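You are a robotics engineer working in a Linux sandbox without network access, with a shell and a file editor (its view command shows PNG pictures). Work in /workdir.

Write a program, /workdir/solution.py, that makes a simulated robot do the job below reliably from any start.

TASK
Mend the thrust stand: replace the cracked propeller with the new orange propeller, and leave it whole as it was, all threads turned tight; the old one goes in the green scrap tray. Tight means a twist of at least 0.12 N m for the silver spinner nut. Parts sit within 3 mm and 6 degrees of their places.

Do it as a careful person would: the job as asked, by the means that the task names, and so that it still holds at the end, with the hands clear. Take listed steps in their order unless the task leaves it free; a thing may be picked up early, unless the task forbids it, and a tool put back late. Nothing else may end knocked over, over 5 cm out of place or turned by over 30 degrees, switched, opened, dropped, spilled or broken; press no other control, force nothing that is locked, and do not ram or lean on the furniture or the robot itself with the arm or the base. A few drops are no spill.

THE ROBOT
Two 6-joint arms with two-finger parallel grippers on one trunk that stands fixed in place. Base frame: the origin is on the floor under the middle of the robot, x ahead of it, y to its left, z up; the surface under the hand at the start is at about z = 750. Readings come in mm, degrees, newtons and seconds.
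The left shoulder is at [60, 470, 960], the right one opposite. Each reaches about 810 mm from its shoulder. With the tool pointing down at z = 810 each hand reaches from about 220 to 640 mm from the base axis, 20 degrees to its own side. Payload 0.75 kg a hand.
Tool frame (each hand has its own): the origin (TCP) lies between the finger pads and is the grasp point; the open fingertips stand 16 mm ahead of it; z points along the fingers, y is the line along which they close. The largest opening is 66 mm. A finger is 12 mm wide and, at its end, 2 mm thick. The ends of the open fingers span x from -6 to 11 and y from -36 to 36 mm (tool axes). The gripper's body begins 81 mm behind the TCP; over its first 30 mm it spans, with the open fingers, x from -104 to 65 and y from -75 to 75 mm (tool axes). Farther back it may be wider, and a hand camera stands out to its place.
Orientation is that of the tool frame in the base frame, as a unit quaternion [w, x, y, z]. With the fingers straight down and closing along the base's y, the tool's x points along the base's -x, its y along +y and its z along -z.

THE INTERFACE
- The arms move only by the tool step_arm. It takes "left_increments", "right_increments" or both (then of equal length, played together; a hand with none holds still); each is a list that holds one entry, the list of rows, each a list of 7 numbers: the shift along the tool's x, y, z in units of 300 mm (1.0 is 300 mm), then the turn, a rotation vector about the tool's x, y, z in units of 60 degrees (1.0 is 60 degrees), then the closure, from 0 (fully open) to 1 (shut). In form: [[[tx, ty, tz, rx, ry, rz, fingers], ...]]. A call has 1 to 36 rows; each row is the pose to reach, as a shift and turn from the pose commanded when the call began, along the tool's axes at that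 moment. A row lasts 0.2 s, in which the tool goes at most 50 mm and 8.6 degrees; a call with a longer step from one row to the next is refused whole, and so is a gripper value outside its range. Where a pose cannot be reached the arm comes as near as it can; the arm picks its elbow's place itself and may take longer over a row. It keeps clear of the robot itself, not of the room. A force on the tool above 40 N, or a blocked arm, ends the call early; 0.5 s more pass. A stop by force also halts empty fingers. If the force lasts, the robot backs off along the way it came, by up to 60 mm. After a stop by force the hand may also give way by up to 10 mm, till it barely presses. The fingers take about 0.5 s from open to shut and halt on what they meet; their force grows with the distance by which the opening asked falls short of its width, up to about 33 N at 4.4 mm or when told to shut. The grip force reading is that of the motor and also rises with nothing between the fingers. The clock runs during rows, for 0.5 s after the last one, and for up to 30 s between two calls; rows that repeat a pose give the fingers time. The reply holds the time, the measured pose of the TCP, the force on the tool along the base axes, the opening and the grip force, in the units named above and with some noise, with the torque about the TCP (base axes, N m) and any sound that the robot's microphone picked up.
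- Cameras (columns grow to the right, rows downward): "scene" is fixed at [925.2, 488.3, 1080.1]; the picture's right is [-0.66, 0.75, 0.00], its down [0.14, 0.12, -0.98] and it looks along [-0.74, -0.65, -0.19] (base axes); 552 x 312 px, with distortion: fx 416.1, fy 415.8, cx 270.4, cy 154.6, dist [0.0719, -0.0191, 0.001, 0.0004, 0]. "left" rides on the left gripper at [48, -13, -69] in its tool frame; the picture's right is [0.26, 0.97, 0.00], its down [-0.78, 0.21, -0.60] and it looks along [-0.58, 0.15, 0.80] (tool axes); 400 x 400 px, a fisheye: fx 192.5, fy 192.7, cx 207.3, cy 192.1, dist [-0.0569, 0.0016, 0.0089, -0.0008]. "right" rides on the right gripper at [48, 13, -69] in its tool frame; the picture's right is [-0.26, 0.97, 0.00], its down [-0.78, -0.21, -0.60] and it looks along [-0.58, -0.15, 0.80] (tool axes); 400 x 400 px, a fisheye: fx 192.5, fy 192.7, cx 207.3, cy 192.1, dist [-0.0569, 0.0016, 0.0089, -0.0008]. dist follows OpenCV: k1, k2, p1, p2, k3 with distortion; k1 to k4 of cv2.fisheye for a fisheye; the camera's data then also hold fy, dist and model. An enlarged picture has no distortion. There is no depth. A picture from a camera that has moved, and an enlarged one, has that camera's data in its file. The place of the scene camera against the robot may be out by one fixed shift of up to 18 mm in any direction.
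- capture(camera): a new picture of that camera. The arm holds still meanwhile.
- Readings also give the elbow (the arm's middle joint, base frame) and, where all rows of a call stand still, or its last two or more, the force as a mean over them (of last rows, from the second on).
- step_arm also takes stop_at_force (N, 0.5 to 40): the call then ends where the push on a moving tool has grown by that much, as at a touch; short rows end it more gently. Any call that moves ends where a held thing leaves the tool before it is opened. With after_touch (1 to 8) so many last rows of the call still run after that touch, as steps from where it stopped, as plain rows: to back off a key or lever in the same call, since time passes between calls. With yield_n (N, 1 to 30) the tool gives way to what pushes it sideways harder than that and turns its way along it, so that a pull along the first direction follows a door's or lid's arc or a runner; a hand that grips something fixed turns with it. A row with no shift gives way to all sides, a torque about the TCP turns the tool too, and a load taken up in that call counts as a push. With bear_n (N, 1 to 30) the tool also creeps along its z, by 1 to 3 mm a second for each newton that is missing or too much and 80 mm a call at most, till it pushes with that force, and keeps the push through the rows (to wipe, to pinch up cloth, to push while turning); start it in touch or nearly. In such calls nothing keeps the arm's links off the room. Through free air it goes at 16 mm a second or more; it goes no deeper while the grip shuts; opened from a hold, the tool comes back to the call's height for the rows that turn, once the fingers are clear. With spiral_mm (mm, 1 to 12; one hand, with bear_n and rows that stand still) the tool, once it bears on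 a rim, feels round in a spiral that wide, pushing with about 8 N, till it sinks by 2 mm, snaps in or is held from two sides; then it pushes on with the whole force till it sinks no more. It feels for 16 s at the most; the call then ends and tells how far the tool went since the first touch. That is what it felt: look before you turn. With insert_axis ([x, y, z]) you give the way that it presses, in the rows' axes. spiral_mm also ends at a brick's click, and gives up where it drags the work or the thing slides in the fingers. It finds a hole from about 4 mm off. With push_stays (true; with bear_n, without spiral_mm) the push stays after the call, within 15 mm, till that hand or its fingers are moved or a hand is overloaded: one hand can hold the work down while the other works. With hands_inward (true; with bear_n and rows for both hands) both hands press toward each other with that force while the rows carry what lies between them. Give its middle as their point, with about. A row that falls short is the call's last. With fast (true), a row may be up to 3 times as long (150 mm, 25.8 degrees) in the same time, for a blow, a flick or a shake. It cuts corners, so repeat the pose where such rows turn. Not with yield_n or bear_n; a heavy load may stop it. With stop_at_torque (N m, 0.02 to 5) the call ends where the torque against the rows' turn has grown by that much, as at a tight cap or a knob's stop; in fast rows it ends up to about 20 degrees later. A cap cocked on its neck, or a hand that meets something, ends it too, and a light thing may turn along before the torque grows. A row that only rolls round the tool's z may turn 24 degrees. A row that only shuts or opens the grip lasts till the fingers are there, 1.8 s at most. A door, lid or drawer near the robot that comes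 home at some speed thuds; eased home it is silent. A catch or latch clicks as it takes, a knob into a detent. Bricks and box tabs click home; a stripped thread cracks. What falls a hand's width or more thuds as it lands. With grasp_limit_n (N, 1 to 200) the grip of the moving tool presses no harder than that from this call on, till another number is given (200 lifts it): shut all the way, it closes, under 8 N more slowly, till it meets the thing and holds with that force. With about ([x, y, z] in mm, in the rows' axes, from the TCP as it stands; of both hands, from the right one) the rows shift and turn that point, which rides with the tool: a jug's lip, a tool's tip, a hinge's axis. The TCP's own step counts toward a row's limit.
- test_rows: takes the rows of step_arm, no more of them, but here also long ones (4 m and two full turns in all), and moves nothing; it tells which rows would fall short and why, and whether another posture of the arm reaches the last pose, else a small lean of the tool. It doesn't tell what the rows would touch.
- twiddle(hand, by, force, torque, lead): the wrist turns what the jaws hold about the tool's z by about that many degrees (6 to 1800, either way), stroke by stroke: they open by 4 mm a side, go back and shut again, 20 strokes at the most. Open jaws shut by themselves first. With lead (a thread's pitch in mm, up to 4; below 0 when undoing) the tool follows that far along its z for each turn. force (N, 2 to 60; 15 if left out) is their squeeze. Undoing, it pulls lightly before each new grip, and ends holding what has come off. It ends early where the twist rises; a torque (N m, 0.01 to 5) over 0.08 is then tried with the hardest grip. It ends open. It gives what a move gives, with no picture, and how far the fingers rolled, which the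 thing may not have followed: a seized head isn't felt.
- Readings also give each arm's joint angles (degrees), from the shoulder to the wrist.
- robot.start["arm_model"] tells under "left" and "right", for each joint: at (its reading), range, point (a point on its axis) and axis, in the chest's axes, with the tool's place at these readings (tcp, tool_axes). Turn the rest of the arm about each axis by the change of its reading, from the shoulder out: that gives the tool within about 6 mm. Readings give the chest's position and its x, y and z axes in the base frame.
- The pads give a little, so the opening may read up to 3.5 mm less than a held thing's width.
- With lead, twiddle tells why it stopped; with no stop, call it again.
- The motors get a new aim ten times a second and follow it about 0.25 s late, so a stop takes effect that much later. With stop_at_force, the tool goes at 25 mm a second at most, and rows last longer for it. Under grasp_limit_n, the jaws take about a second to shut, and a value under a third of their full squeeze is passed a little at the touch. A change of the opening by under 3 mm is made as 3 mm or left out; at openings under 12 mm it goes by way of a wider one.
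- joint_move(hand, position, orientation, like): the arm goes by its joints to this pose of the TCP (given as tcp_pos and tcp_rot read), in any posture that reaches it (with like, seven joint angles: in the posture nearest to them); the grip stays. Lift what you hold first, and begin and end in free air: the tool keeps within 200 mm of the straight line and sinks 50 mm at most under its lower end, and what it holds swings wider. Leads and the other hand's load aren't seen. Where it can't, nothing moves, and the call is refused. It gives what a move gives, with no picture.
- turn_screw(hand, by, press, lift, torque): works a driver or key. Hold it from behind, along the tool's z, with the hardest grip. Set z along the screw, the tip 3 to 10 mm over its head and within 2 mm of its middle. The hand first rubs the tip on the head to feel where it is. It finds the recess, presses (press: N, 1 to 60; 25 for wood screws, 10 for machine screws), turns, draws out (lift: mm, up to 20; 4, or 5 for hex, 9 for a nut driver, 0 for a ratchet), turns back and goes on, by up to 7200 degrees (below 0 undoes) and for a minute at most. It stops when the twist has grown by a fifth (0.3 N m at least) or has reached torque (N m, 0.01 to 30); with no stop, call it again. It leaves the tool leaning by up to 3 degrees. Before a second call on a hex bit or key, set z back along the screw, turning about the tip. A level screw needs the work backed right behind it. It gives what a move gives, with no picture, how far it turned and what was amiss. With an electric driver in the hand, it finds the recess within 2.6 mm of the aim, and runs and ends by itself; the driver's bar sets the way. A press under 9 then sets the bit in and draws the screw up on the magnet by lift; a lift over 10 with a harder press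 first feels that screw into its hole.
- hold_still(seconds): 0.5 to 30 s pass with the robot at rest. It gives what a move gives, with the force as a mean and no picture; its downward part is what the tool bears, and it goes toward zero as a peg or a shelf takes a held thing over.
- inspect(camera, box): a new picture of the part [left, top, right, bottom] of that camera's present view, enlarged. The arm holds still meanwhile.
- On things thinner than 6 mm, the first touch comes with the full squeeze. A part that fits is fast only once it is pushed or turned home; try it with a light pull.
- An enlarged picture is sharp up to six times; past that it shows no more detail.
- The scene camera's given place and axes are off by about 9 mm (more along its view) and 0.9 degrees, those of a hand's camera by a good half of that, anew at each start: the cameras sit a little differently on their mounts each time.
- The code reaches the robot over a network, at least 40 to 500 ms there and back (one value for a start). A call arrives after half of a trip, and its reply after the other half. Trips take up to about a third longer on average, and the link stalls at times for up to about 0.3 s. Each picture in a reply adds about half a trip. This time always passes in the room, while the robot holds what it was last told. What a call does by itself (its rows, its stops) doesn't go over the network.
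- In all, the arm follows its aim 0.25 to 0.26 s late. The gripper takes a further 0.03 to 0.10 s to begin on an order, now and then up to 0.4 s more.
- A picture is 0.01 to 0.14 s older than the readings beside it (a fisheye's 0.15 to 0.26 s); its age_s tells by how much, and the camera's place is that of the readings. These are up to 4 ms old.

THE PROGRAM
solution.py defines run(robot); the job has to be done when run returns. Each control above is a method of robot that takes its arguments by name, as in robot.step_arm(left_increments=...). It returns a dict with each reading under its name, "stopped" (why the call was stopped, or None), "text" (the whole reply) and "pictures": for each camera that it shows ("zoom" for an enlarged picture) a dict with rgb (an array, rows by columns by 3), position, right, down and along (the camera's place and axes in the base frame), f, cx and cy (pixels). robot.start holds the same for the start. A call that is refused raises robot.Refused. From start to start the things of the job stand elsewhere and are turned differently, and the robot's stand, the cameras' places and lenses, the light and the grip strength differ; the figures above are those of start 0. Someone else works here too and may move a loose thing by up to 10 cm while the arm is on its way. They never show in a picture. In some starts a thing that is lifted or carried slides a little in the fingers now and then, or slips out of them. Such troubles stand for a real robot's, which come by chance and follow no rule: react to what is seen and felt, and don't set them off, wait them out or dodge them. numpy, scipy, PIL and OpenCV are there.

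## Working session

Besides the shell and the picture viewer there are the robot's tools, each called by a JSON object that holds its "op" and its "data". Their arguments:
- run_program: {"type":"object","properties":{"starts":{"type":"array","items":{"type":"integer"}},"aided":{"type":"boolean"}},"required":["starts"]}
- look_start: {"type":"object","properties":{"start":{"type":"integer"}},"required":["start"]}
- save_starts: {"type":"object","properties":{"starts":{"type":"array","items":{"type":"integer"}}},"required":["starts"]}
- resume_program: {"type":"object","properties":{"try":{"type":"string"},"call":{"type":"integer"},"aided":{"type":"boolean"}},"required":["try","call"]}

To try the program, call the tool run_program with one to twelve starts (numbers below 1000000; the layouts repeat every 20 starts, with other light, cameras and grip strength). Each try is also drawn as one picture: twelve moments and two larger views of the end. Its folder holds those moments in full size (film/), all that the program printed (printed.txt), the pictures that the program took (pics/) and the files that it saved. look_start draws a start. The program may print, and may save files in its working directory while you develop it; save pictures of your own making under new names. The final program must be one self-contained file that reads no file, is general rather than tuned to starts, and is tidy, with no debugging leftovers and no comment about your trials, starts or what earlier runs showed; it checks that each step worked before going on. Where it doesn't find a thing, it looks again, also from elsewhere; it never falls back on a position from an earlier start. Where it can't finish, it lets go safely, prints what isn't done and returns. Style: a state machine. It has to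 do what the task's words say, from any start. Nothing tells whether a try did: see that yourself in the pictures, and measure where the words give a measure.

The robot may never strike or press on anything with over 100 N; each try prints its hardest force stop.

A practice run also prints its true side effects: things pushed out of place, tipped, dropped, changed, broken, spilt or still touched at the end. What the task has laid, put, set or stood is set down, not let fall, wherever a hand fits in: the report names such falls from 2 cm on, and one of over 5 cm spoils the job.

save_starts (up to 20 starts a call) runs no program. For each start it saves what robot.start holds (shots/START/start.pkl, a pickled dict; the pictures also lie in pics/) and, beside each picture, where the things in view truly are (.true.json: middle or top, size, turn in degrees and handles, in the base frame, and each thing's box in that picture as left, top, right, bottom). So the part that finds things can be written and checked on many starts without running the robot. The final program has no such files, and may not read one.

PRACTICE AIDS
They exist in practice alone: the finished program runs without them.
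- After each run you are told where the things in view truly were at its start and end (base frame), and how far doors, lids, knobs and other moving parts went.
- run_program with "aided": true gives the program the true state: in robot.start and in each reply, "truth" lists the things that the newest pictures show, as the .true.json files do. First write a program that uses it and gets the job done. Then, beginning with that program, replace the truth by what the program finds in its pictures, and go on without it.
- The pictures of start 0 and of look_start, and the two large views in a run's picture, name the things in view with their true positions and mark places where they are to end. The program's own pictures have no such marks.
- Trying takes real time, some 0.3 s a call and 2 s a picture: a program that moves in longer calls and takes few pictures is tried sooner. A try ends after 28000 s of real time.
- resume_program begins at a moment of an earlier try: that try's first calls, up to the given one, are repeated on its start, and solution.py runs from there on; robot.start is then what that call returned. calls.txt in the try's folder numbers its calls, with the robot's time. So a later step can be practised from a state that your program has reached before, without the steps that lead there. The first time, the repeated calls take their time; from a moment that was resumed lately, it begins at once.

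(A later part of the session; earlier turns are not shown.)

{"op": "run_program", "data": {"starts": [214,230,231,232,233,234,235,236,237,238,239]}}

```text
start 214: the program ran to its end; ended at 698 s after 488 calls; force stops 0; side effects: none; picture: runs/042_start214/film.png
truly, at the start (base frame, mm): new orange propeller middle [313.0, 168.0, 772.0], turned -33.0 degrees; blue thrust washer middle [325.0, 30.0, 848.0], turned -90.0 degrees; silver spinner nut middle [325.0, 30.0, 867.0], turned -90.0 degrees; cracked propeller middle [325.0, 30.0, 839.0], turned -90.0 degrees; green scrap tray top [310.0, -142.0, 754.0], turned -80.0 degrees; propeller peg middle [313.0, 168.0, 763.0], turned -123.0 degrees; thrust stand middle [325.0, 30.0, 806.0], turned -90.0 degrees; roll stick middle [295.0, 402.0, 816.0], turned to -0.0 degrees (shut -25.0, open 25.0); green scrap tray middle [310.0, -142.0, 761.0], turned -80.0 degrees; red propeller nut middle [586.0, -179.0, 947.0], turned -90.0 degrees; motor bell middle [586.0, -179.0, 925.0], turned to 0.0 degrees (shut 0.0, open 360.0); transmitter power button middle [295.0, 450.0, 792.0], slid to -0.0 (shut 0.0, open 2.0); radio transmitter middle [317.0, 450.0, 771.0], turned -90.0 degrees; throttle stick middle [283.0, 498.0, 813.0], turned to -25.0 degrees (shut -25.0, open 25.0); arming switch middle [350.0, 519.0, 806.0], turned to -25.0 degrees (shut -25.0, open 25.0); tare button middle [482.0, 475.0, 772.0], slid to -0.0 (shut 0.0, open 2.0)
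truly, at the end (base frame, mm): new orange propeller middle [325.0, 30.0, 839.0], turned -90.0 degrees; blue thrust washer middle [325.0, 30.0, 848.0], turned -90.0 degrees; silver spinner nut middle [325.0, 30.0, 867.0], turned 142.0 degrees; cracked propeller middle [309.0, -139.0, 758.0], turned -168.0 degrees; green scrap tray top [310.0, -142.0, 754.0], turned -80.0 degrees; roll stick middle [295.0, 402.0, 816.0], turned to -0.0 degrees (shut -25.0, open 25.0); throttle stick middle [283.0, 498.0, 813.0], turned to -25.0 degrees (shut -25.0, open 25.0); radio transmitter middle [317.0, 450.0, 771.0], turned -90.0 degrees; arming switch middle [350.0, 519.0, 806.0], turned to -25.0 degrees (shut -25.0, open 25.0); propeller peg middle [312.0, 166.0, 763.0], turned -123.0 degrees; green scrap tray middle [310.0, -142.0, 761.0], turned -80.0 degrees; red propeller nut middle [586.0, -520.0, 947.0], turned -90.0 degrees; motor bell middle [586.0, -520.0, 925.0], turned to 0.0 degrees (shut 0.0, open 360.0); red propeller nut middle [586.0, -179.0, 947.0], turned -90.0 degrees; bench scale middle [550.0, 520.0, 761.0], turned -90.0 degrees; motor bell middle [586.0, -179.0, 925.0], turned to 0.0 degrees (shut 0.0, open 360.0)
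truly, parts that move: roll stick turns from -25 (shut) to 25 (open) degrees: -0 at the start, -0 to -0 on the way, -0 at the end; motor bell turns from 0 (shut) to 360 (open) degrees: 0 at the start, 0 to 0 on the way, 0 at the end; transmitter power button slides from 0 (shut) to 2 (open) mm: -0 at the start, -0 to -0 on the way, -0 at the end; throttle stick turns from -25 (shut) to 25 (open) degrees: -25 at the start, -25 to -25 on the way, -25 at the end; arming switch turns from -25 (shut) to 25 (open) degrees: -25 at the start, -25 to -25 on the way, -25 at the end; tare button slides from 0 (shut) to 2 (open) mm: -0 at the start, -0 to -0 on the way, -0 at the end; pliers handle turns from 0 (shut) to 35 (open) degrees: -0 at the start, -0 to -0 on the way, -0 at the end; motor bell turns from 0 (shut) to 360 (open) degrees: 0 at the start, 0 to 0 on the way, 0 at the end

start 230: the program ran to its end; ended at 755 s after 565 calls; force stops 0; side effects: none; picture: runs/042_start230/film.png
truly, at the start (base frame, mm): new orange propeller middle [404.0, 230.0, 772.0], turned 19.0 degrees; blue thrust washer middle [325.0, 80.0, 848.0], turned -90.0 degrees; silver spinner nut middle [325.0, 80.0, 867.0], turned -90.0 degrees; cracked propeller middle [325.0, 80.0, 839.0], turned -90.0 degrees; green scrap tray top [323.0, -115.0, 754.0], turned -60.0 degrees; roll stick middle [295.0, 452.0, 816.0], turned to -0.0 degrees (shut -25.0, open 25.0); propeller peg middle [404.0, 230.0, 763.0], turned -71.0 degrees; green scrap tray middle [323.0, -115.0, 761.0], turned -60.0 degrees; thrust stand middle [325.0, 80.0, 806.0], turned -90.0 degrees; red propeller nut middle [586.0, -129.0, 947.0], turned -90.0 degrees; motor bell middle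 [586.0, -129.0, 925.0], turned to 0.0 degrees (shut 0.0, open 360.0); transmitter power button middle [295.0, 500.0, 792.0], slid to -0.0 (shut 0.0, open 2.0); radio transmitter middle [317.0, 500.0, 771.0], turned -90.0 degrees; throttle stick middle [283.0, 548.0, 813.0], turned to -25.0 degrees (shut -25.0, open 25.0); arming switch middle [350.0, 569.0, 806.0], turned to -25.0 degrees (shut -25.0, open 25.0); tare button middle [482.0, 525.0, 772.0], slid to -0.0 (shut 0.0, open 2.0)
truly, at the end (base frame, mm): new orange propeller middle [325.0, 80.0, 839.0], turned -90.0 degrees; blue thrust washer middle [325.0, 80.0, 848.0], turned -90.0 degrees; silver spinner nut middle [325.0, 80.0, 867.0], turned 133.0 degrees; cracked propeller middle [320.0, -111.0, 758.0], turned -149.0 degrees; green scrap tray top [323.0, -115.0, 754.0], turned -60.0 degrees; roll stick middle [295.0, 452.0, 816.0], turned to -0.0 degrees (shut -25.0, open 25.0); throttle stick middle [283.0, 548.0, 813.0], turned to -25.0 degrees (shut -25.0, open 25.0); radio transmitter middle [317.0, 500.0, 771.0], turned -90.0 degrees; arming switch middle [350.0, 569.0, 806.0], turned to -25.0 degrees (shut -25.0, open 25.0); propeller peg middle [402.0, 231.0, 763.0], turned -71.0 degrees; red propeller nut middle [586.0, -470.0, 947.0], turned -90.0 degrees; motor bell middle [586.0, -470.0, 925.0], turned to 0.0 degrees (shut 0.0, open 360.0); green scrap tray middle [323.0, -115.0, 761.0], turned -60.0 degrees; spare radio receiver middle [570.0, -444.0, 763.0], turned -63.0 degrees; thrust stand middle [325.0, 80.0, 806.0], turned -90.0 degrees; five-wire signal lead middle [557.0, -506.0, 757.0], turned -90.0 degrees
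truly, parts that move: roll stick turns from -25 (shut) to 25 (open) degrees: -0 at the start, -0 to -0 on the way, -0 at the end; motor bell turns from 0 (shut) to 360 (open) degrees: 0 at the start, 0 to 0 on the way, 0 at the end; transmitter power button slides from 0 (shut) to 2 (open) mm: -0 at the start, -0 to -0 on the way, -0 at the end; throttle stick turns from -25 (shut) to 25 (open) degrees: -25 at the start, -25 to -25 on the way, -25 at the end; arming switch turns from -25 (shut) to 25 (open) degrees: -25 at the start, -25 to -25 on the way, -25 at the end; tare button slides from 0 (shut) to 2 (open) mm: -0 at the start, -0 to -0 on the way, -0 at the end; pliers handle turns from 0 (shut) to 35 (open) degrees: -0 at the start, -0 to -0 on the way, -0 at the end; motor bell turns from 0 (shut) to 360 (open) degrees: 0 at the start, 0 to 0 on the way, 0 at the end

start 231: the program ran to its end; ended at 735 s after 518 calls; force stops 0; side effects: none; picture: runs/042_start231/film.png
truly, at the start (base frame, mm): new orange propeller middle [321.0, 109.0, 772.0], turned 5.0 degrees; blue thrust washer middle [375.0, -20.0, 848.0], turned -90.0 degrees; silver spinner nut middle [375.0, -20.0, 867.0], turned -90.0 degrees; cracked propeller middle [375.0, -20.0, 839.0], turned -90.0 degrees; green scrap tray top [439.0, -200.0, 754.0], turned -97.0 degrees; propeller peg middle [321.0, 109.0, 763.0], turned -85.0 degrees; thrust stand middle [375.0, -20.0, 806.0], turned -90.0 degrees; green scrap tray middle [439.0, -200.0, 761.0], turned -97.0 degrees; red propeller nut middle [636.0, -230.0, 947.0], turned -90.0 degrees; motor bell middle [636.0, -230.0, 925.0], turned to 0.0 degrees (shut 0.0, open 360.0); roll stick middle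 [345.0, 352.0, 816.0], turned to -0.0 degrees (shut -25.0, open 25.0); transmitter power button middle [345.0, 400.0, 792.0], slid to -0.0 (shut 0.0, open 2.0); radio transmitter middle [368.0, 400.0, 771.0], turned -90.0 degrees; throttle stick middle [333.0, 448.0, 813.0], turned to -25.0 degrees (shut -25.0, open 25.0)
truly, at the end (base frame, mm): new orange propeller middle [376.0, -22.0, 839.0], turned -92.0 degrees; blue thrust washer middle [375.0, -22.0, 848.0], turned -91.0 degrees; silver spinner nut middle [376.0, -22.0, 867.0], turned 149.0 degrees; cracked propeller middle [443.0, -199.0, 758.0], turned 174.0 degrees; green scrap tray top [439.0, -200.0, 754.0], turned -97.0 degrees; roll stick middle [345.0, 352.0, 816.0], turned to -0.0 degrees (shut -25.0, open 25.0); throttle stick middle [333.0, 448.0, 813.0], turned to -25.0 degrees (shut -25.0, open 25.0); transmitter power button middle [345.0, 400.0, 792.0], slid to -0.0 (shut 0.0, open 2.0); radio transmitter middle [368.0, 400.0, 771.0], turned -90.0 degrees; arming switch middle [400.0, 468.0, 806.0], turned to -25.0 degrees (shut -25.0, open 25.0); green scrap tray middle [439.0, -200.0, 761.0], turned -97.0 degrees; propeller peg middle [321.0, 109.0, 763.0], turned -85.0 degrees; red propeller nut middle [636.0, -230.0, 947.0], turned -90.0 degrees; motor bell middle [636.0, -230.0, 925.0], turned to 0.0 degrees (shut 0.0, open 360.0); red propeller nut middle [636.0, -570.0, 947.0], turned -90.0 degrees; motor bell middle [636.0, -570.0, 925.0], turned to 0.0 degrees (shut 0.0, open 360.0)
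truly, parts that move: motor bell turns from 0 (shut) to 360 (open) degrees: 0 at the start, 0 to 0 on the way, 0 at the end; roll stick turns from -25 (shut) to 25 (open) degrees: -0 at the start, -0 to -0 on the way, -0 at the end; transmitter power button slides from 0 (shut) to 2 (open) mm: -0 at the start, -0 to -0 on the way, -0 at the end; throttle stick turns from -25 (shut) to 25 (open) degrees: -25 at the start, -25 to -25 on the way, -25 at the end; motor bell turns from 0 (shut) to 360 (open) degrees: 0 at the start, 0 to 0 on the way, 0 at the end; motor bell turns from 0 (shut) to 360 (open) degrees: 0 at the start, 0 to 0 on the way, 0 at the end; arming switch turns from -25 (shut) to 25 (open) degrees: -25 at the start, -25 to -25 on the way, -25 at the end; pliers handle turns from 0 (shut) to 35 (open) degrees: -0 at the start, -0 to -0 on the way, -0 at the end

start 232: the program ran to its end; ended at 778 s after 520 calls; force stops 0; side effects: none; picture: runs/042_start232/film.png
truly, at the start (base frame, mm): new orange propeller middle [379.0, 113.0, 772.0], turned -13.0 degrees; blue thrust washer middle [425.0, -70.0, 848.0], turned -90.0 degrees; silver spinner nut middle [425.0, -70.0, 867.0], turned -90.0 degrees; cracked propeller middle [425.0, -70.0, 839.0], turned -90.0 degrees; green scrap tray top [384.0, -209.0, 754.0], turned -90.0 degrees; propeller peg middle [379.0, 113.0, 763.0], turned -103.0 degrees; thrust stand middle [425.0, -70.0, 806.0], turned -90.0 degrees; green scrap tray middle [384.0, -209.0, 761.0], turned -90.0 degrees; roll stick middle [395.0, 302.0, 816.0], turned to -0.0 degrees (shut -25.0, open 25.0); transmitter power button middle [395.0, 350.0, 792.0], slid to -0.0 (shut 0.0, open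 2.0); radio transmitter middle [417.0, 350.0, 771.0], turned -90.0 degrees; throttle stick middle [383.0, 398.0, 813.0], turned to -25.0 degrees (shut -25.0, open 25.0); red propeller nut middle [686.0, -279.0, 947.0], turned -90.0 degrees; motor bell middle [686.0, -279.0, 925.0], turned to 0.0 degrees (shut 0.0, open 360.0)
truly, at the end (base frame, mm): new orange propeller middle [425.0, -71.0, 839.0], turned -89.0 degrees; blue thrust washer middle [425.0, -70.0, 848.0], turned -91.0 degrees; silver spinner nut middle [425.0, -71.0, 867.0], turned 143.0 degrees; cracked propeller middle [382.0, -209.0, 758.0], turned 180.0 degrees; green scrap tray top [384.0, -208.0, 754.0], turned -90.0 degrees; green scrap tray middle [384.0, -208.0, 761.0], turned -90.0 degrees; propeller peg middle [380.0, 112.0, 763.0], turned -103.0 degrees; thrust stand middle [425.0, -71.0, 806.0], turned -90.0 degrees; red propeller nut middle [686.0, -279.0, 947.0], turned -90.0 degrees; motor bell middle [686.0, -279.0, 925.0], turned to 0.0 degrees (shut 0.0, open 360.0); bench scale middle [650.0, 420.0, 761.0], turned -90.0 degrees; scale pan middle [674.0, 420.0, 778.0], slid to 0.1 (shut -1.0, open 4.0)
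truly, parts that move: roll stick turns from -25 (shut) to 25 (open) degrees: -0 at the start, -0 to -0 on the way, -0 at the end; transmitter power button slides from 0 (shut) to 2 (open) mm: -0 at the start, -0 to -0 on the way, -0 at the end; throttle stick turns from -25 (shut) to 25 (open) degrees: -25 at the start, -25 to -25 on the way, -25 at the end; motor bell turns from 0 (shut) to 360 (open) degrees: 0 at the start, 0 to 0 on the way, 0 at the end; arming switch turns from -25 (shut) to 25 (open) degrees: -25 at the start, -25 to -25 on the way, -25 at the end; tare button slides from 0 (shut) to 2 (open) mm: -0 at the start, -0 to -0 on the way, -0 at the end; scale power button slides from 0 (shut) to 2 (open) mm: -0 at the start, -0 to -0 on the way, -0 at the end; pliers handle turns from 0 (shut) to 35 (open) degrees: -0 at the start, -0 to -0 on the way, -0 at the end

start 233: the program ran to its end; ended at 866 s after 504 calls; force stops 0; side effects: none; picture: runs/042_start233/film.png
truly, at the start (base frame, mm): new orange propeller middle [494.0, 318.0, 772.0], turned 20.0 degrees; blue thrust washer middle [425.0, 130.0, 848.0], turned -90.0 degrees; silver spinner nut middle [425.0, 130.0, 867.0], turned -90.0 degrees; cracked propeller middle [425.0, 130.0, 839.0], turned -90.0 degrees; green scrap tray top [472.0, -34.0, 754.0], turned -102.0 degrees; propeller peg middle [494.0, 318.0, 763.0], turned -70.0 degrees; roll stick middle [395.0, 502.0, 816.0], turned to -0.0 degrees (shut -25.0, open 25.0); thrust stand middle [425.0, 130.0, 806.0], turned -90.0 degrees; green scrap tray middle [472.0, -34.0, 761.0], turned -102.0 degrees; transmitter power button middle [395.0, 550.0, 792.0], slid to -0.0 (shut 0.0,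 open 2.0); radio transmitter middle [417.0, 550.0, 771.0], turned -90.0 degrees; throttle stick middle [383.0, 598.0, 813.0], turned to -25.0 degrees (shut -25.0, open 25.0); arming switch middle [450.0, 619.0, 806.0], turned to -25.0 degrees (shut -25.0, open 25.0); red propeller nut middle [686.0, -79.0, 947.0], turned -90.0 degrees; tare button middle [582.0, 575.0, 772.0], slid to -0.0 (shut 0.0, open 2.0); motor bell middle [686.0, -79.0, 925.0], turned to 0.0 degrees (shut 0.0, open 360.0)
truly, at the end (base frame, mm): new orange propeller middle [425.0, 131.0, 839.0], turned -90.0 degrees; blue thrust washer middle [425.0, 130.0, 848.0], turned -90.0 degrees; silver spinner nut middle [425.0, 130.0, 867.0], turned 142.0 degrees; cracked propeller middle [479.0, -43.0, 758.0], turned -13.0 degrees; green scrap tray top [472.0, -34.0, 754.0], turned -102.0 degrees; roll stick middle [395.0, 502.0, 816.0], turned to -0.0 degrees (shut -25.0, open 25.0); radio transmitter middle [417.0, 550.0, 771.0], turned -90.0 degrees; throttle stick middle [383.0, 598.0, 813.0], turned to -25.0 degrees (shut -25.0, open 25.0); propeller peg middle [492.0, 318.0, 763.0], turned -70.0 degrees; arming switch middle [450.0, 619.0, 806.0], turned to -25.0 degrees (shut -25.0, open 25.0); thrust stand middle [425.0, 130.0, 806.0], turned -90.0 degrees; red propeller nut middle [686.0, -420.0, 947.0], turned -90.0 degrees; tare button middle [582.0, 575.0, 772.0], slid to -0.0 (shut 0.0, open 2.0); motor bell middle [686.0, -420.0, 925.0], turned to 0.0 degrees (shut 0.0, open 360.0); five-wire signal lead middle [657.0, -456.0, 757.0], turned -90.0 degrees; spare radio receiver middle [670.0, -394.0, 763.0], turned -63.0 degrees
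truly, parts that move: roll stick turns from -25 (shut) to 25 (open) degrees: -0 at the start, -0 to -0 on the way, -0 at the end; transmitter power button slides from 0 (shut) to 2 (open) mm: -0 at the start, -0 to -0 on the way, -0 at the end; throttle stick turns from -25 (shut) to 25 (open) degrees: -25 at the start, -25 to -25 on the way, -25 at the end; arming switch turns from -25 (shut) to 25 (open) degrees: -25 at the start, -25 to -25 on the way, -25 at the end; tare button slides from 0 (shut) to 2 (open) mm: -0 at the start, -0 to -0 on the way, -0 at the end; motor bell turns from 0 (shut) to 360 (open) degrees: 0 at the start, 0 to 0 on the way, 0 at the end; motor bell turns from 0 (shut) to 360 (open) degrees: 0 at the start, 0 to 0 on the way, 0 at the end; motor bell turns from 0 (shut) to 360 (open) degrees: 0 at the start, 0 to 0 on the way, 0 at the end

start 234: the program ran to its end; ended at 825 s after 500 calls; force stops 0; side effects: none; picture: runs/042_start234/film.png
truly, at the start (base frame, mm): new orange propeller middle [313.0, 168.0, 772.0], turned -33.0 degrees; blue thrust washer middle [325.0, 30.0, 848.0], turned -90.0 degrees; silver spinner nut middle [325.0, 30.0, 867.0], turned -90.0 degrees; cracked propeller middle [325.0, 30.0, 839.0], turned -90.0 degrees; green scrap tray top [310.0, -142.0, 754.0], turned -80.0 degrees; green scrap tray middle [310.0, -142.0, 761.0], turned -80.0 degrees; red propeller nut middle [586.0, -180.0, 947.0], turned -90.0 degrees; motor bell middle [586.0, -180.0, 925.0], turned to 0.0 degrees (shut 0.0, open 360.0); thrust stand middle [325.0, 30.0, 806.0], turned -90.0 degrees; propeller peg middle [313.0, 168.0, 763.0], turned -123.0 degrees; roll stick middle [295.0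, 402.0, 816.0], turned to -0.0 degrees (shut -25.0, open 25.0); long-nose pliers middle [595.0, -205.0, 759.0], turned -85.0 degrees; transmitter power button middle [295.0, 450.0, 792.0], slid to -0.0 (shut 0.0, open 2.0); pliers handle middle [612.0, -189.0, 759.0], turned to -0.0 degrees (shut 0.0, open 35.0); radio transmitter middle [318.0, 450.0, 771.0], turned -90.0 degrees; throttle stick middle [283.0, 498.0, 813.0], turned to -25.0 degrees (shut -25.0, open 25.0)
truly, at the end (base frame, mm): new orange propeller middle [325.0, 30.0, 839.0], turned -91.0 degrees; blue thrust washer middle [325.0, 30.0, 848.0], turned -91.0 degrees; silver spinner nut middle [325.0, 30.0, 867.0], turned 128.0 degrees; cracked propeller middle [311.0, -143.0, 758.0], turned -168.0 degrees; green scrap tray top [311.0, -142.0, 754.0], turned -80.0 degrees; roll stick middle [295.0, 402.0, 816.0], turned to -0.0 degrees (shut -25.0, open 25.0); transmitter power button middle [295.0, 450.0, 792.0], slid to -0.0 (shut 0.0, open 2.0); radio transmitter middle [318.0, 450.0, 771.0], turned -90.0 degrees; propeller peg middle [313.0, 168.0, 763.0], turned -123.0 degrees; green scrap tray middle [311.0, -142.0, 761.0], turned -80.0 degrees; red propeller nut middle [586.0, -520.0, 947.0], turned -90.0 degrees; motor bell middle [586.0, -520.0, 925.0], turned to 0.0 degrees (shut 0.0, open 360.0); red propeller nut middle [586.0, -180.0, 947.0], turned -90.0 degrees; motor bell middle [586.0, -180.0, 925.0], turned to 0.0 degrees (shut 0.0, open 360.0); spare radio receiver middle [570.0, -494.0, 763.0], turned -63.0 degrees; thrust stand middle [325.0, 30.0, 806.0], turned -90.0 degrees
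truly, parts that move: motor bell turns from 0 (shut) to 360 (open) degrees: 0 at the start, 0 to 0 on the way, 0 at the end; roll stick turns from -25 (shut) to 25 (open) degrees: -0 at the start, -0 to -0 on the way, -0 at the end; transmitter power button slides from 0 (shut) to 2 (open) mm: -0 at the start, -0 to -0 on the way, -0 at the end; pliers handle turns from 0 (shut) to 35 (open) degrees: -0 at the start, -0 to -0 on the way, -0 at the end; throttle stick turns from -25 (shut) to 25 (open) degrees: -25 at the start, -25 to -25 on the way, -25 at the end; motor bell turns from 0 (shut) to 360 (open) degrees: 0 at the start, 0 to 0 on the way, 0 at the end; motor bell turns from 0 (shut) to 360 (open) degrees: 0 at the start, 0 to 0 on the way, 0 at the end; scale pan slides from -1 (shut) to 4 (open) mm: 0.1 at the start, 0.1 to 0.1 on the way, 0.1 at the end

start 235: the program ran to its end; ended at 1037 s after 548 calls; force stops 0; side effects: none; picture: runs/042_start235/film.png
truly, at the start (base frame, mm): new orange propeller middle [294.0, 290.0, 772.0], turned 39.0 degrees; blue thrust washer middle [375.0, 130.0, 848.0], turned -90.0 degrees; silver spinner nut middle [375.0, 130.0, 867.0], turned -90.0 degrees; cracked propeller middle [375.0, 130.0, 839.0], turned -90.0 degrees; green scrap tray top [421.0, -65.0, 754.0], turned -57.0 degrees; roll stick middle [345.0, 502.0, 816.0], turned to -0.0 degrees (shut -25.0, open 25.0); green scrap tray middle [421.0, -65.0, 761.0], turned -57.0 degrees; thrust stand middle [375.0, 130.0, 806.0], turned -90.0 degrees; transmitter power button middle [345.0, 550.0, 792.0], slid to -0.0 (shut 0.0, open 2.0); red propeller nut middle [636.0, -80.0, 947.0], turned -90.0 degrees; motor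 bell middle [636.0, -80.0, 925.0], turned to 0.0 degrees (shut 0.0, open 360.0); throttle stick middle [333.0, 598.0, 813.0], turned to -25.0 degrees (shut -25.0, open 25.0); radio transmitter middle [368.0, 550.0, 771.0], turned -90.0 degrees; arming switch middle [400.0, 618.0, 806.0], turned to -25.0 degrees (shut -25.0, open 25.0); propeller peg middle [294.0, 290.0, 763.0], turned -51.0 degrees; tare button middle [532.0, 575.0, 772.0], slid to -0.0 (shut 0.0, open 2.0)
truly, at the end (base frame, mm): new orange propeller middle [375.0, 130.0, 839.0], turned -90.0 degrees; blue thrust washer middle [375.0, 130.0, 848.0], turned -90.0 degrees; silver spinner nut middle [375.0, 130.0, 867.0], turned 143.0 degrees; cracked propeller middle [422.0, -64.0, 758.0], turned -147.0 degrees; green scrap tray top [421.0, -65.0, 754.0], turned -57.0 degrees; roll stick middle [345.0, 502.0, 816.0], turned to -0.0 degrees (shut -25.0, open 25.0); propeller peg middle [297.0, 288.0, 763.0], turned -51.0 degrees; radio transmitter middle [368.0, 550.0, 771.0], turned -90.0 degrees; thrust stand middle [375.0, 130.0, 806.0], turned -90.0 degrees; red propeller nut middle [636.0, -420.0, 947.0], turned -90.0 degrees; motor bell middle [636.0, -420.0, 925.0], turned to 0.0 degrees (shut 0.0, open 360.0); tare button middle [532.0, 575.0, 772.0], slid to -0.0 (shut 0.0, open 2.0); five-wire signal lead middle [607.0, -456.0, 757.0], turned -90.0 degrees; spare radio receiver middle [620.0, -394.0, 763.0], turned -63.0 degrees; green scrap tray middle [421.0, -65.0, 761.0], turned -57.0 degrees; bench scale middle [600.0, 620.0, 761.0], turned -90.0 degrees
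truly, parts that move: roll stick turns from -25 (shut) to 25 (open) degrees: -0 at the start, -0 to -0 on the way, -0 at the end; transmitter power button slides from 0 (shut) to 2 (open) mm: -0 at the start, -0 to -0 on the way, -0 at the end; motor bell turns from 0 (shut) to 360 (open) degrees: 0 at the start, 0 to 0 on the way, 0 at the end; throttle stick turns from -25 (shut) to 25 (open) degrees: -25 at the start, -25 to -25 on the way, -25 at the end; arming switch turns from -25 (shut) to 25 (open) degrees: -25 at the start, -25 to -25 on the way, -25 at the end; tare button slides from 0 (shut) to 2 (open) mm: -0 at the start, -0 to -0 on the way, -0 at the end; motor bell turns from 0 (shut) to 360 (open) degrees: 0 at the start, 0 to 0 on the way, 0 at the end; motor bell turns from 0 (shut) to 360 (open) degrees: 0 at the start, 0 to 0 on the way, 0 at the end

start 236: the program ran to its end; ended at 922 s after 505 calls; force stops 0; side effects: none; picture: runs/042_start236/film.png
truly, at the start (base frame, mm): new orange propeller middle [408.0, 94.0, 772.0], turned -11.0 degrees; blue thrust washer middle [375.0, -70.0, 848.0], turned -90.0 degrees; silver spinner nut middle [375.0, -70.0, 867.0], turned -90.0 degrees; cracked propeller middle [375.0, -70.0, 839.0], turned -90.0 degrees; green scrap tray top [391.0, -278.0, 754.0], turned -115.0 degrees; propeller peg middle [408.0, 94.0, 763.0], turned -101.0 degrees; thrust stand middle [375.0, -70.0, 806.0], turned -90.0 degrees; roll stick middle [345.0, 302.0, 816.0], turned to -0.0 degrees (shut -25.0, open 25.0); transmitter power button middle [345.0, 350.0, 792.0], slid to -0.0 (shut 0.0, open 2.0); green scrap tray middle [391.0, -278.0, 761.0], turned -115.0 degrees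; radio transmitter middle [367.0, 350.0, 771.0], turned -90.0 degrees; red propeller nut middle [636.0, -279.0, 947.0], turned -90.0 degrees; throttle stick middle [333.0, 398.0, 813.0], turned to -25.0 degrees (shut -25.0, open 25.0); motor bell middle [636.0, -279.0, 925.0], turned to 0.0 degrees (shut 0.0, open 360.0); arming switch middle [400.0, 419.0, 806.0], turned to -25.0 degrees (shut -25.0, open 25.0); tare button middle [532.0, 375.0, 772.0], slid to -0.0 (shut 0.0, open 2.0)
truly, at the end (base frame, mm): new orange propeller middle [375.0, -70.0, 839.0], turned -91.0 degrees; blue thrust washer middle [375.0, -70.0, 848.0], turned -91.0 degrees; silver spinner nut middle [375.0, -70.0, 867.0], turned 167.0 degrees; cracked propeller middle [391.0, -277.0, 758.0], turned 155.0 degrees; green scrap tray top [391.0, -278.0, 754.0], turned -115.0 degrees; radio transmitter middle [367.0, 350.0, 771.0], turned -90.0 degrees; green scrap tray middle [391.0, -278.0, 761.0], turned -115.0 degrees; red propeller nut middle [636.0, -279.0, 947.0], turned -90.0 degrees; motor bell middle [636.0, -279.0, 925.0], turned to 0.0 degrees (shut 0.0, open 360.0); propeller peg middle [407.0, 95.0, 763.0], turned -101.0 degrees; bench scale middle [600.0, 420.0, 761.0], turned -90.0 degrees; scale pan middle [624.0, 420.0, 778.0], slid to 0.1 (shut -1.0, open 4.0); thrust stand middle [375.0, -70.0, 806.0], turned -90.0 degrees; long-nose pliers middle [645.0, -305.0, 759.0], turned -85.0 degrees; motor bell middle [636.0, -620.0, 925.0], turned to 0.0 degrees (shut 0.0, open 360.0); spare radio receiver middle [620.0, -594.0, 763.0], turned -63.0 degrees
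truly, parts that move: roll stick turns from -25 (shut) to 25 (open) degrees: -0 at the start, -0 to -0 on the way, -0 at the end; transmitter power button slides from 0 (shut) to 2 (open) mm: -0 at the start, -0 to -0 on the way, -0 at the end; throttle stick turns from -25 (shut) to 25 (open) degrees: -25 at the start, -25 to -25 on the way, -25 at the end; motor bell turns from 0 (shut) to 360 (open) degrees: 0 at the start, 0 to 0 on the way, 0 at the end; arming switch turns from -25 (shut) to 25 (open) degrees: -25 at the start, -25 to -25 on the way, -25 at the end; tare button slides from 0 (shut) to 2 (open) mm: -0 at the start, -0 to -0 on the way, -0 at the end; motor bell turns from 0 (shut) to 360 (open) degrees: 0 at the start, 0 to 0 on the way, 0 at the end; motor bell turns from 0 (shut) to 360 (open) degrees: 0 at the start, 0 to 0 on the way, 0 at the end

start 237: the program ran to its end; ended at 779 s after 519 calls; force stops 0; side effects: none; picture: runs/042_start237/film.png
truly, at the start (base frame, mm): new orange propeller middle [459.0, 231.0, 772.0], turned 4.0 degrees; blue thrust washer middle [375.0, 80.0, 848.0], turned -90.0 degrees; silver spinner nut middle [375.0, 80.0, 867.0], turned -90.0 degrees; cracked propeller middle [375.0, 80.0, 839.0], turned -90.0 degrees; green scrap tray top [449.0, -116.0, 754.0], turned -116.0 degrees; thrust stand middle [375.0, 80.0, 806.0], turned -90.0 degrees; green scrap tray middle [449.0, -116.0, 761.0], turned -116.0 degrees; propeller peg middle [459.0, 231.0, 763.0], turned -86.0 degrees; roll stick middle [345.0, 452.0, 816.0], turned to -0.0 degrees (shut -25.0, open 25.0); red propeller nut middle [636.0, -129.0, 947.0], turned -90.0 degrees; motor bell middle [636.0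, -129.0, 925.0], turned to 0.0 degrees (shut 0.0, open 360.0); transmitter power button middle [345.0, 500.0, 792.0], slid to -0.0 (shut 0.0, open 2.0); radio transmitter middle [367.0, 500.0, 771.0], turned -90.0 degrees; throttle stick middle [333.0, 548.0, 813.0], turned to -25.0 degrees (shut -25.0, open 25.0)
truly, at the end (base frame, mm): new orange propeller middle [375.0, 80.0, 839.0], turned -90.0 degrees; blue thrust washer middle [375.0, 80.0, 848.0], turned -90.0 degrees; silver spinner nut middle [375.0, 80.0, 867.0], turned 142.0 degrees; cracked propeller middle [456.0, -110.0, 758.0], turned 156.0 degrees; green scrap tray top [452.0, -112.0, 754.0], turned -115.0 degrees; roll stick middle [345.0, 452.0, 816.0], turned to -0.0 degrees (shut -25.0, open 25.0); throttle stick middle [333.0, 548.0, 813.0], turned to -25.0 degrees (shut -25.0, open 25.0); radio transmitter middle [367.0, 500.0, 771.0], turned -90.0 degrees; arming switch middle [400.0, 569.0, 806.0], turned to -25.0 degrees (shut -25.0, open 25.0); propeller peg middle [459.0, 231.0, 763.0], turned -86.0 degrees; red propeller nut middle [636.0, -470.0, 947.0], turned -90.0 degrees; motor bell middle [636.0, -470.0, 925.0], turned to 0.0 degrees (shut 0.0, open 360.0); green scrap tray middle [452.0, -112.0, 761.0], turned -115.0 degrees; thrust stand middle [375.0, 80.0, 806.0], turned -90.0 degrees; spare radio receiver middle [620.0, -444.0, 763.0], turned -63.0 degrees; bench scale middle [600.0, 570.0, 761.0], turned -90.0 degrees
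truly, parts that move: roll stick turns from -25 (shut) to 25 (open) degrees: -0 at the start, -0 to -0 on the way, -0 at the end; motor bell turns from 0 (shut) to 360 (open) degrees: 0 at the start, 0 to 0 on the way, 0 at the end; transmitter power button slides from 0 (shut) to 2 (open) mm: -0 at the start, -0 to -0 on the way, -0 at the end; throttle stick turns from -25 (shut) to 25 (open) degrees: -25 at the start, -25 to -25 on the way, -25 at the end; motor bell turns from 0 (shut) to 360 (open) degrees: 0 at the start, 0 to 0 on the way, 0 at the end; motor bell turns from 0 (shut) to 360 (open) degrees: 0 at the start, 0 to 0 on the way, 0 at the end; pliers handle turns from 0 (shut) to 35 (open) degrees: -0 at the start, -0 to -0 on the way, -0 at the end; arming switch turns from -25 (shut) to 25 (open) degrees: -25 at the start, -25 to -25 on the way, -25 at the end

start 238: the program ran to its end; ended at 794 s after 505 calls; force stops 0; side effects: none; picture: runs/042_start238/film.png
truly, at the start (base frame, mm): new orange propeller middle [351.0, 261.0, 772.0], turned 26.0 degrees; blue thrust washer middle [375.0, 80.0, 848.0], turned -90.0 degrees; silver spinner nut middle [375.0, 80.0, 867.0], turned -90.0 degrees; cracked propeller middle [375.0, 80.0, 839.0], turned -90.0 degrees; green scrap tray top [448.0, -108.0, 754.0], turned -68.0 degrees; green scrap tray middle [448.0, -108.0, 761.0], turned -68.0 degrees; red propeller nut middle [636.0, -129.0, 947.0], turned -90.0 degrees; motor bell middle [636.0, -129.0, 925.0], turned to 0.0 degrees (shut 0.0, open 360.0); thrust stand middle [375.0, 80.0, 806.0], turned -90.0 degrees; roll stick middle [345.0, 452.0, 816.0], turned to -0.0 degrees (shut -25.0, open 25.0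); propeller peg middle [351.0, 261.0, 763.0], turned -64.0 degrees; transmitter power button middle [345.0, 500.0, 792.0], slid to -0.0 (shut 0.0, open 2.0); long-nose pliers middle [645.0, -155.0, 759.0], turned -85.0 degrees; radio transmitter middle [367.0, 500.0, 771.0], turned -90.0 degrees; pliers handle middle [662.0, -139.0, 759.0], turned to -0.0 degrees (shut 0.0, open 35.0)
truly, at the end (base frame, mm): new orange propeller middle [375.0, 80.0, 839.0], turned -90.0 degrees; blue thrust washer middle [375.0, 80.0, 848.0], turned -90.0 degrees; silver spinner nut middle [375.0, 80.0, 867.0], turned 127.0 degrees; cracked propeller middle [451.0, -108.0, 758.0], turned -159.0 degrees; green scrap tray top [448.0, -107.0, 754.0], turned -68.0 degrees; roll stick middle [345.0, 452.0, 816.0], turned to -0.0 degrees (shut -25.0, open 25.0); transmitter power button middle [345.0, 500.0, 792.0], slid to -0.0 (shut 0.0, open 2.0); radio transmitter middle [367.0, 500.0, 771.0], turned -90.0 degrees; propeller peg middle [351.0, 260.0, 763.0], turned -64.0 degrees; red propeller nut middle [636.0, -470.0, 947.0], turned -90.0 degrees; motor bell middle [636.0, -470.0, 925.0], turned to 0.0 degrees (shut 0.0, open 360.0); thrust stand middle [375.0, 80.0, 806.0], turned -90.0 degrees; green scrap tray middle [448.0, -107.0, 761.0], turned -68.0 degrees; spare radio receiver middle [620.0, -444.0, 763.0], turned -63.0 degrees; five-wire signal lead middle [607.0, -506.0, 757.0], turned -90.0 degrees; red propeller nut middle [636.0, -129.0, 947.0], turned -90.0 degrees
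truly, parts that move: motor bell turns from 0 (shut) to 360 (open) degrees: 0 at the start, 0 to 0 on the way, 0 at the end; roll stick turns from -25 (shut) to 25 (open) degrees: -0 at the start, -0 to -0 on the way, -0 at the end; transmitter power button slides from 0 (shut) to 2 (open) mm: -0 at the start, -0 to -0 on the way, -0 at the end; pliers handle turns from 0 (shut) to 35 (open) degrees: -0 at the start, -0 to -0 on the way, -0 at the end; throttle stick turns from -25 (shut) to 25 (open) degrees: -25 at the start, -25 to -25 on the way, -25 at the end; motor bell turns from 0 (shut) to 360 (open) degrees: 0 at the start, 0 to 0 on the way, 0 at the end; motor bell turns from 0 (shut) to 360 (open) degrees: 0 at the start, 0 to 0 on the way, 0 at the end; tare button slides from 0 (shut) to 2 (open) mm: -0 at the start, -0 to -0 on the way, -0 at the end

start 239: the program ran to its end; ended at 747 s after 530 calls; force stops 0; side effects: none; picture: runs/042_start239/film.png
truly, at the start (base frame, mm): new orange propeller middle [391.0, 176.0, 772.0], turned 9.0 degrees; blue thrust washer middle [325.0, 30.0, 848.0], turned -90.0 degrees; silver spinner nut middle [325.0, 30.0, 867.0], turned -90.0 degrees; cracked propeller middle [325.0, 30.0, 839.0], turned -90.0 degrees; green scrap tray top [371.0, -163.0, 754.0], turned -82.0 degrees; propeller peg middle [391.0, 176.0, 763.0], turned -81.0 degrees; thrust stand middle [325.0, 30.0, 806.0], turned -90.0 degrees; roll stick middle [295.0, 402.0, 816.0], turned to -0.0 degrees (shut -25.0, open 25.0); green scrap tray middle [371.0, -163.0, 761.0], turned -82.0 degrees; red propeller nut middle [586.0, -180.0, 947.0], turned -90.0 degrees; motor bell middle [586.0, -180.0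, 925.0], turned to 0.0 degrees (shut 0.0, open 360.0); transmitter power button middle [295.0, 450.0, 792.0], slid to -0.0 (shut 0.0, open 2.0); radio transmitter middle [318.0, 450.0, 771.0], turned -90.0 degrees; throttle stick middle [283.0, 498.0, 813.0], turned to -25.0 degrees (shut -25.0, open 25.0); arming switch middle [350.0, 518.0, 806.0], turned to -25.0 degrees (shut -25.0, open 25.0)
truly, at the end (base frame, mm): new orange propeller middle [325.0, 30.0, 839.0], turned -90.0 degrees; blue thrust washer middle [325.0, 30.0, 848.0], turned -112.0 degrees; silver spinner nut middle [325.0, 30.0, 867.0], turned 111.0 degrees; cracked propeller middle [368.0, -163.0, 758.0], turned -171.0 degrees; green scrap tray top [371.0, -163.0, 754.0], turned -82.0 degrees; roll stick middle [295.0, 402.0, 816.0], turned to -0.0 degrees (shut -25.0, open 25.0); transmitter power button middle [295.0, 450.0, 792.0], slid to -0.0 (shut 0.0, open 2.0); radio transmitter middle [318.0, 450.0, 771.0], turned -90.0 degrees; green scrap tray middle [371.0, -163.0, 761.0], turned -82.0 degrees; propeller peg middle [390.0, 176.0, 763.0], turned -81.0 degrees; red propeller nut middle [586.0, -520.0, 947.0], turned -90.0 degrees; motor bell middle [586.0, -520.0, 925.0], turned to 0.0 degrees (shut 0.0, open 360.0); red propeller nut middle [586.0, -180.0, 947.0], turned -90.0 degrees; motor bell middle [586.0, -180.0, 925.0], turned to 0.0 degrees (shut 0.0, open 360.0); spare radio receiver middle [570.0, -494.0, 763.0], turned -63.0 degrees; long-nose pliers middle [595.0, -205.0, 759.0], turned -85.0 degrees
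truly, parts that move: roll stick turns from -25 (shut) to 25 (open) degrees: -0 at the start, -0 to -0 on the way, -0 at the end; motor bell turns from 0 (shut) to 360 (open) degrees: 0 at the start, 0 to 0 on the way, 0 at the end; transmitter power button slides from 0 (shut) to 2 (open) mm: -0 at the start, -0 to -0 on the way, -0 at the end; throttle stick turns from -25 (shut) to 25 (open) degrees: -25 at the start, -25 to -25 on the way, -25 at the end; arming switch turns from -25 (shut) to 25 (open) degrees: -25 at the start, -25 to -25 on the way, -25 at the end; tare button slides from 0 (shut) to 2 (open) mm: -0 at the start, -0 to -0 on the way, -0 at the end; scale power button slides from 0 (shut) to 2 (open) mm: -0 at the start, -0 to -0 on the way, -0 at the end; motor bell turns from 0 (shut) to 360 (open) degrees: 0 at the start, 0 to 0 on the way, 0 at the end
```

```bash
cd /workdir && wc -c runs/042_*/printed.txt && cp solution.py tmp/solution_final_042.py && rm -rf src_v8 && cp -r src src_v8
```

```text
0 runs/042_start214/printed.txt
0 runs/042_start230/printed.txt
0 runs/042_start231/printed.txt
0 runs/042_start232/printed.txt
0 runs/042_start233/printed.txt
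0 runs/042_start234/printed.txt
0 runs/042_start235/printed.txt
0 runs/042_start236/printed.txt
0 runs/042_start237/printed.txt
0 runs/042_start238/printed.txt
0 runs/042_start239/printed.txt
0 total
```

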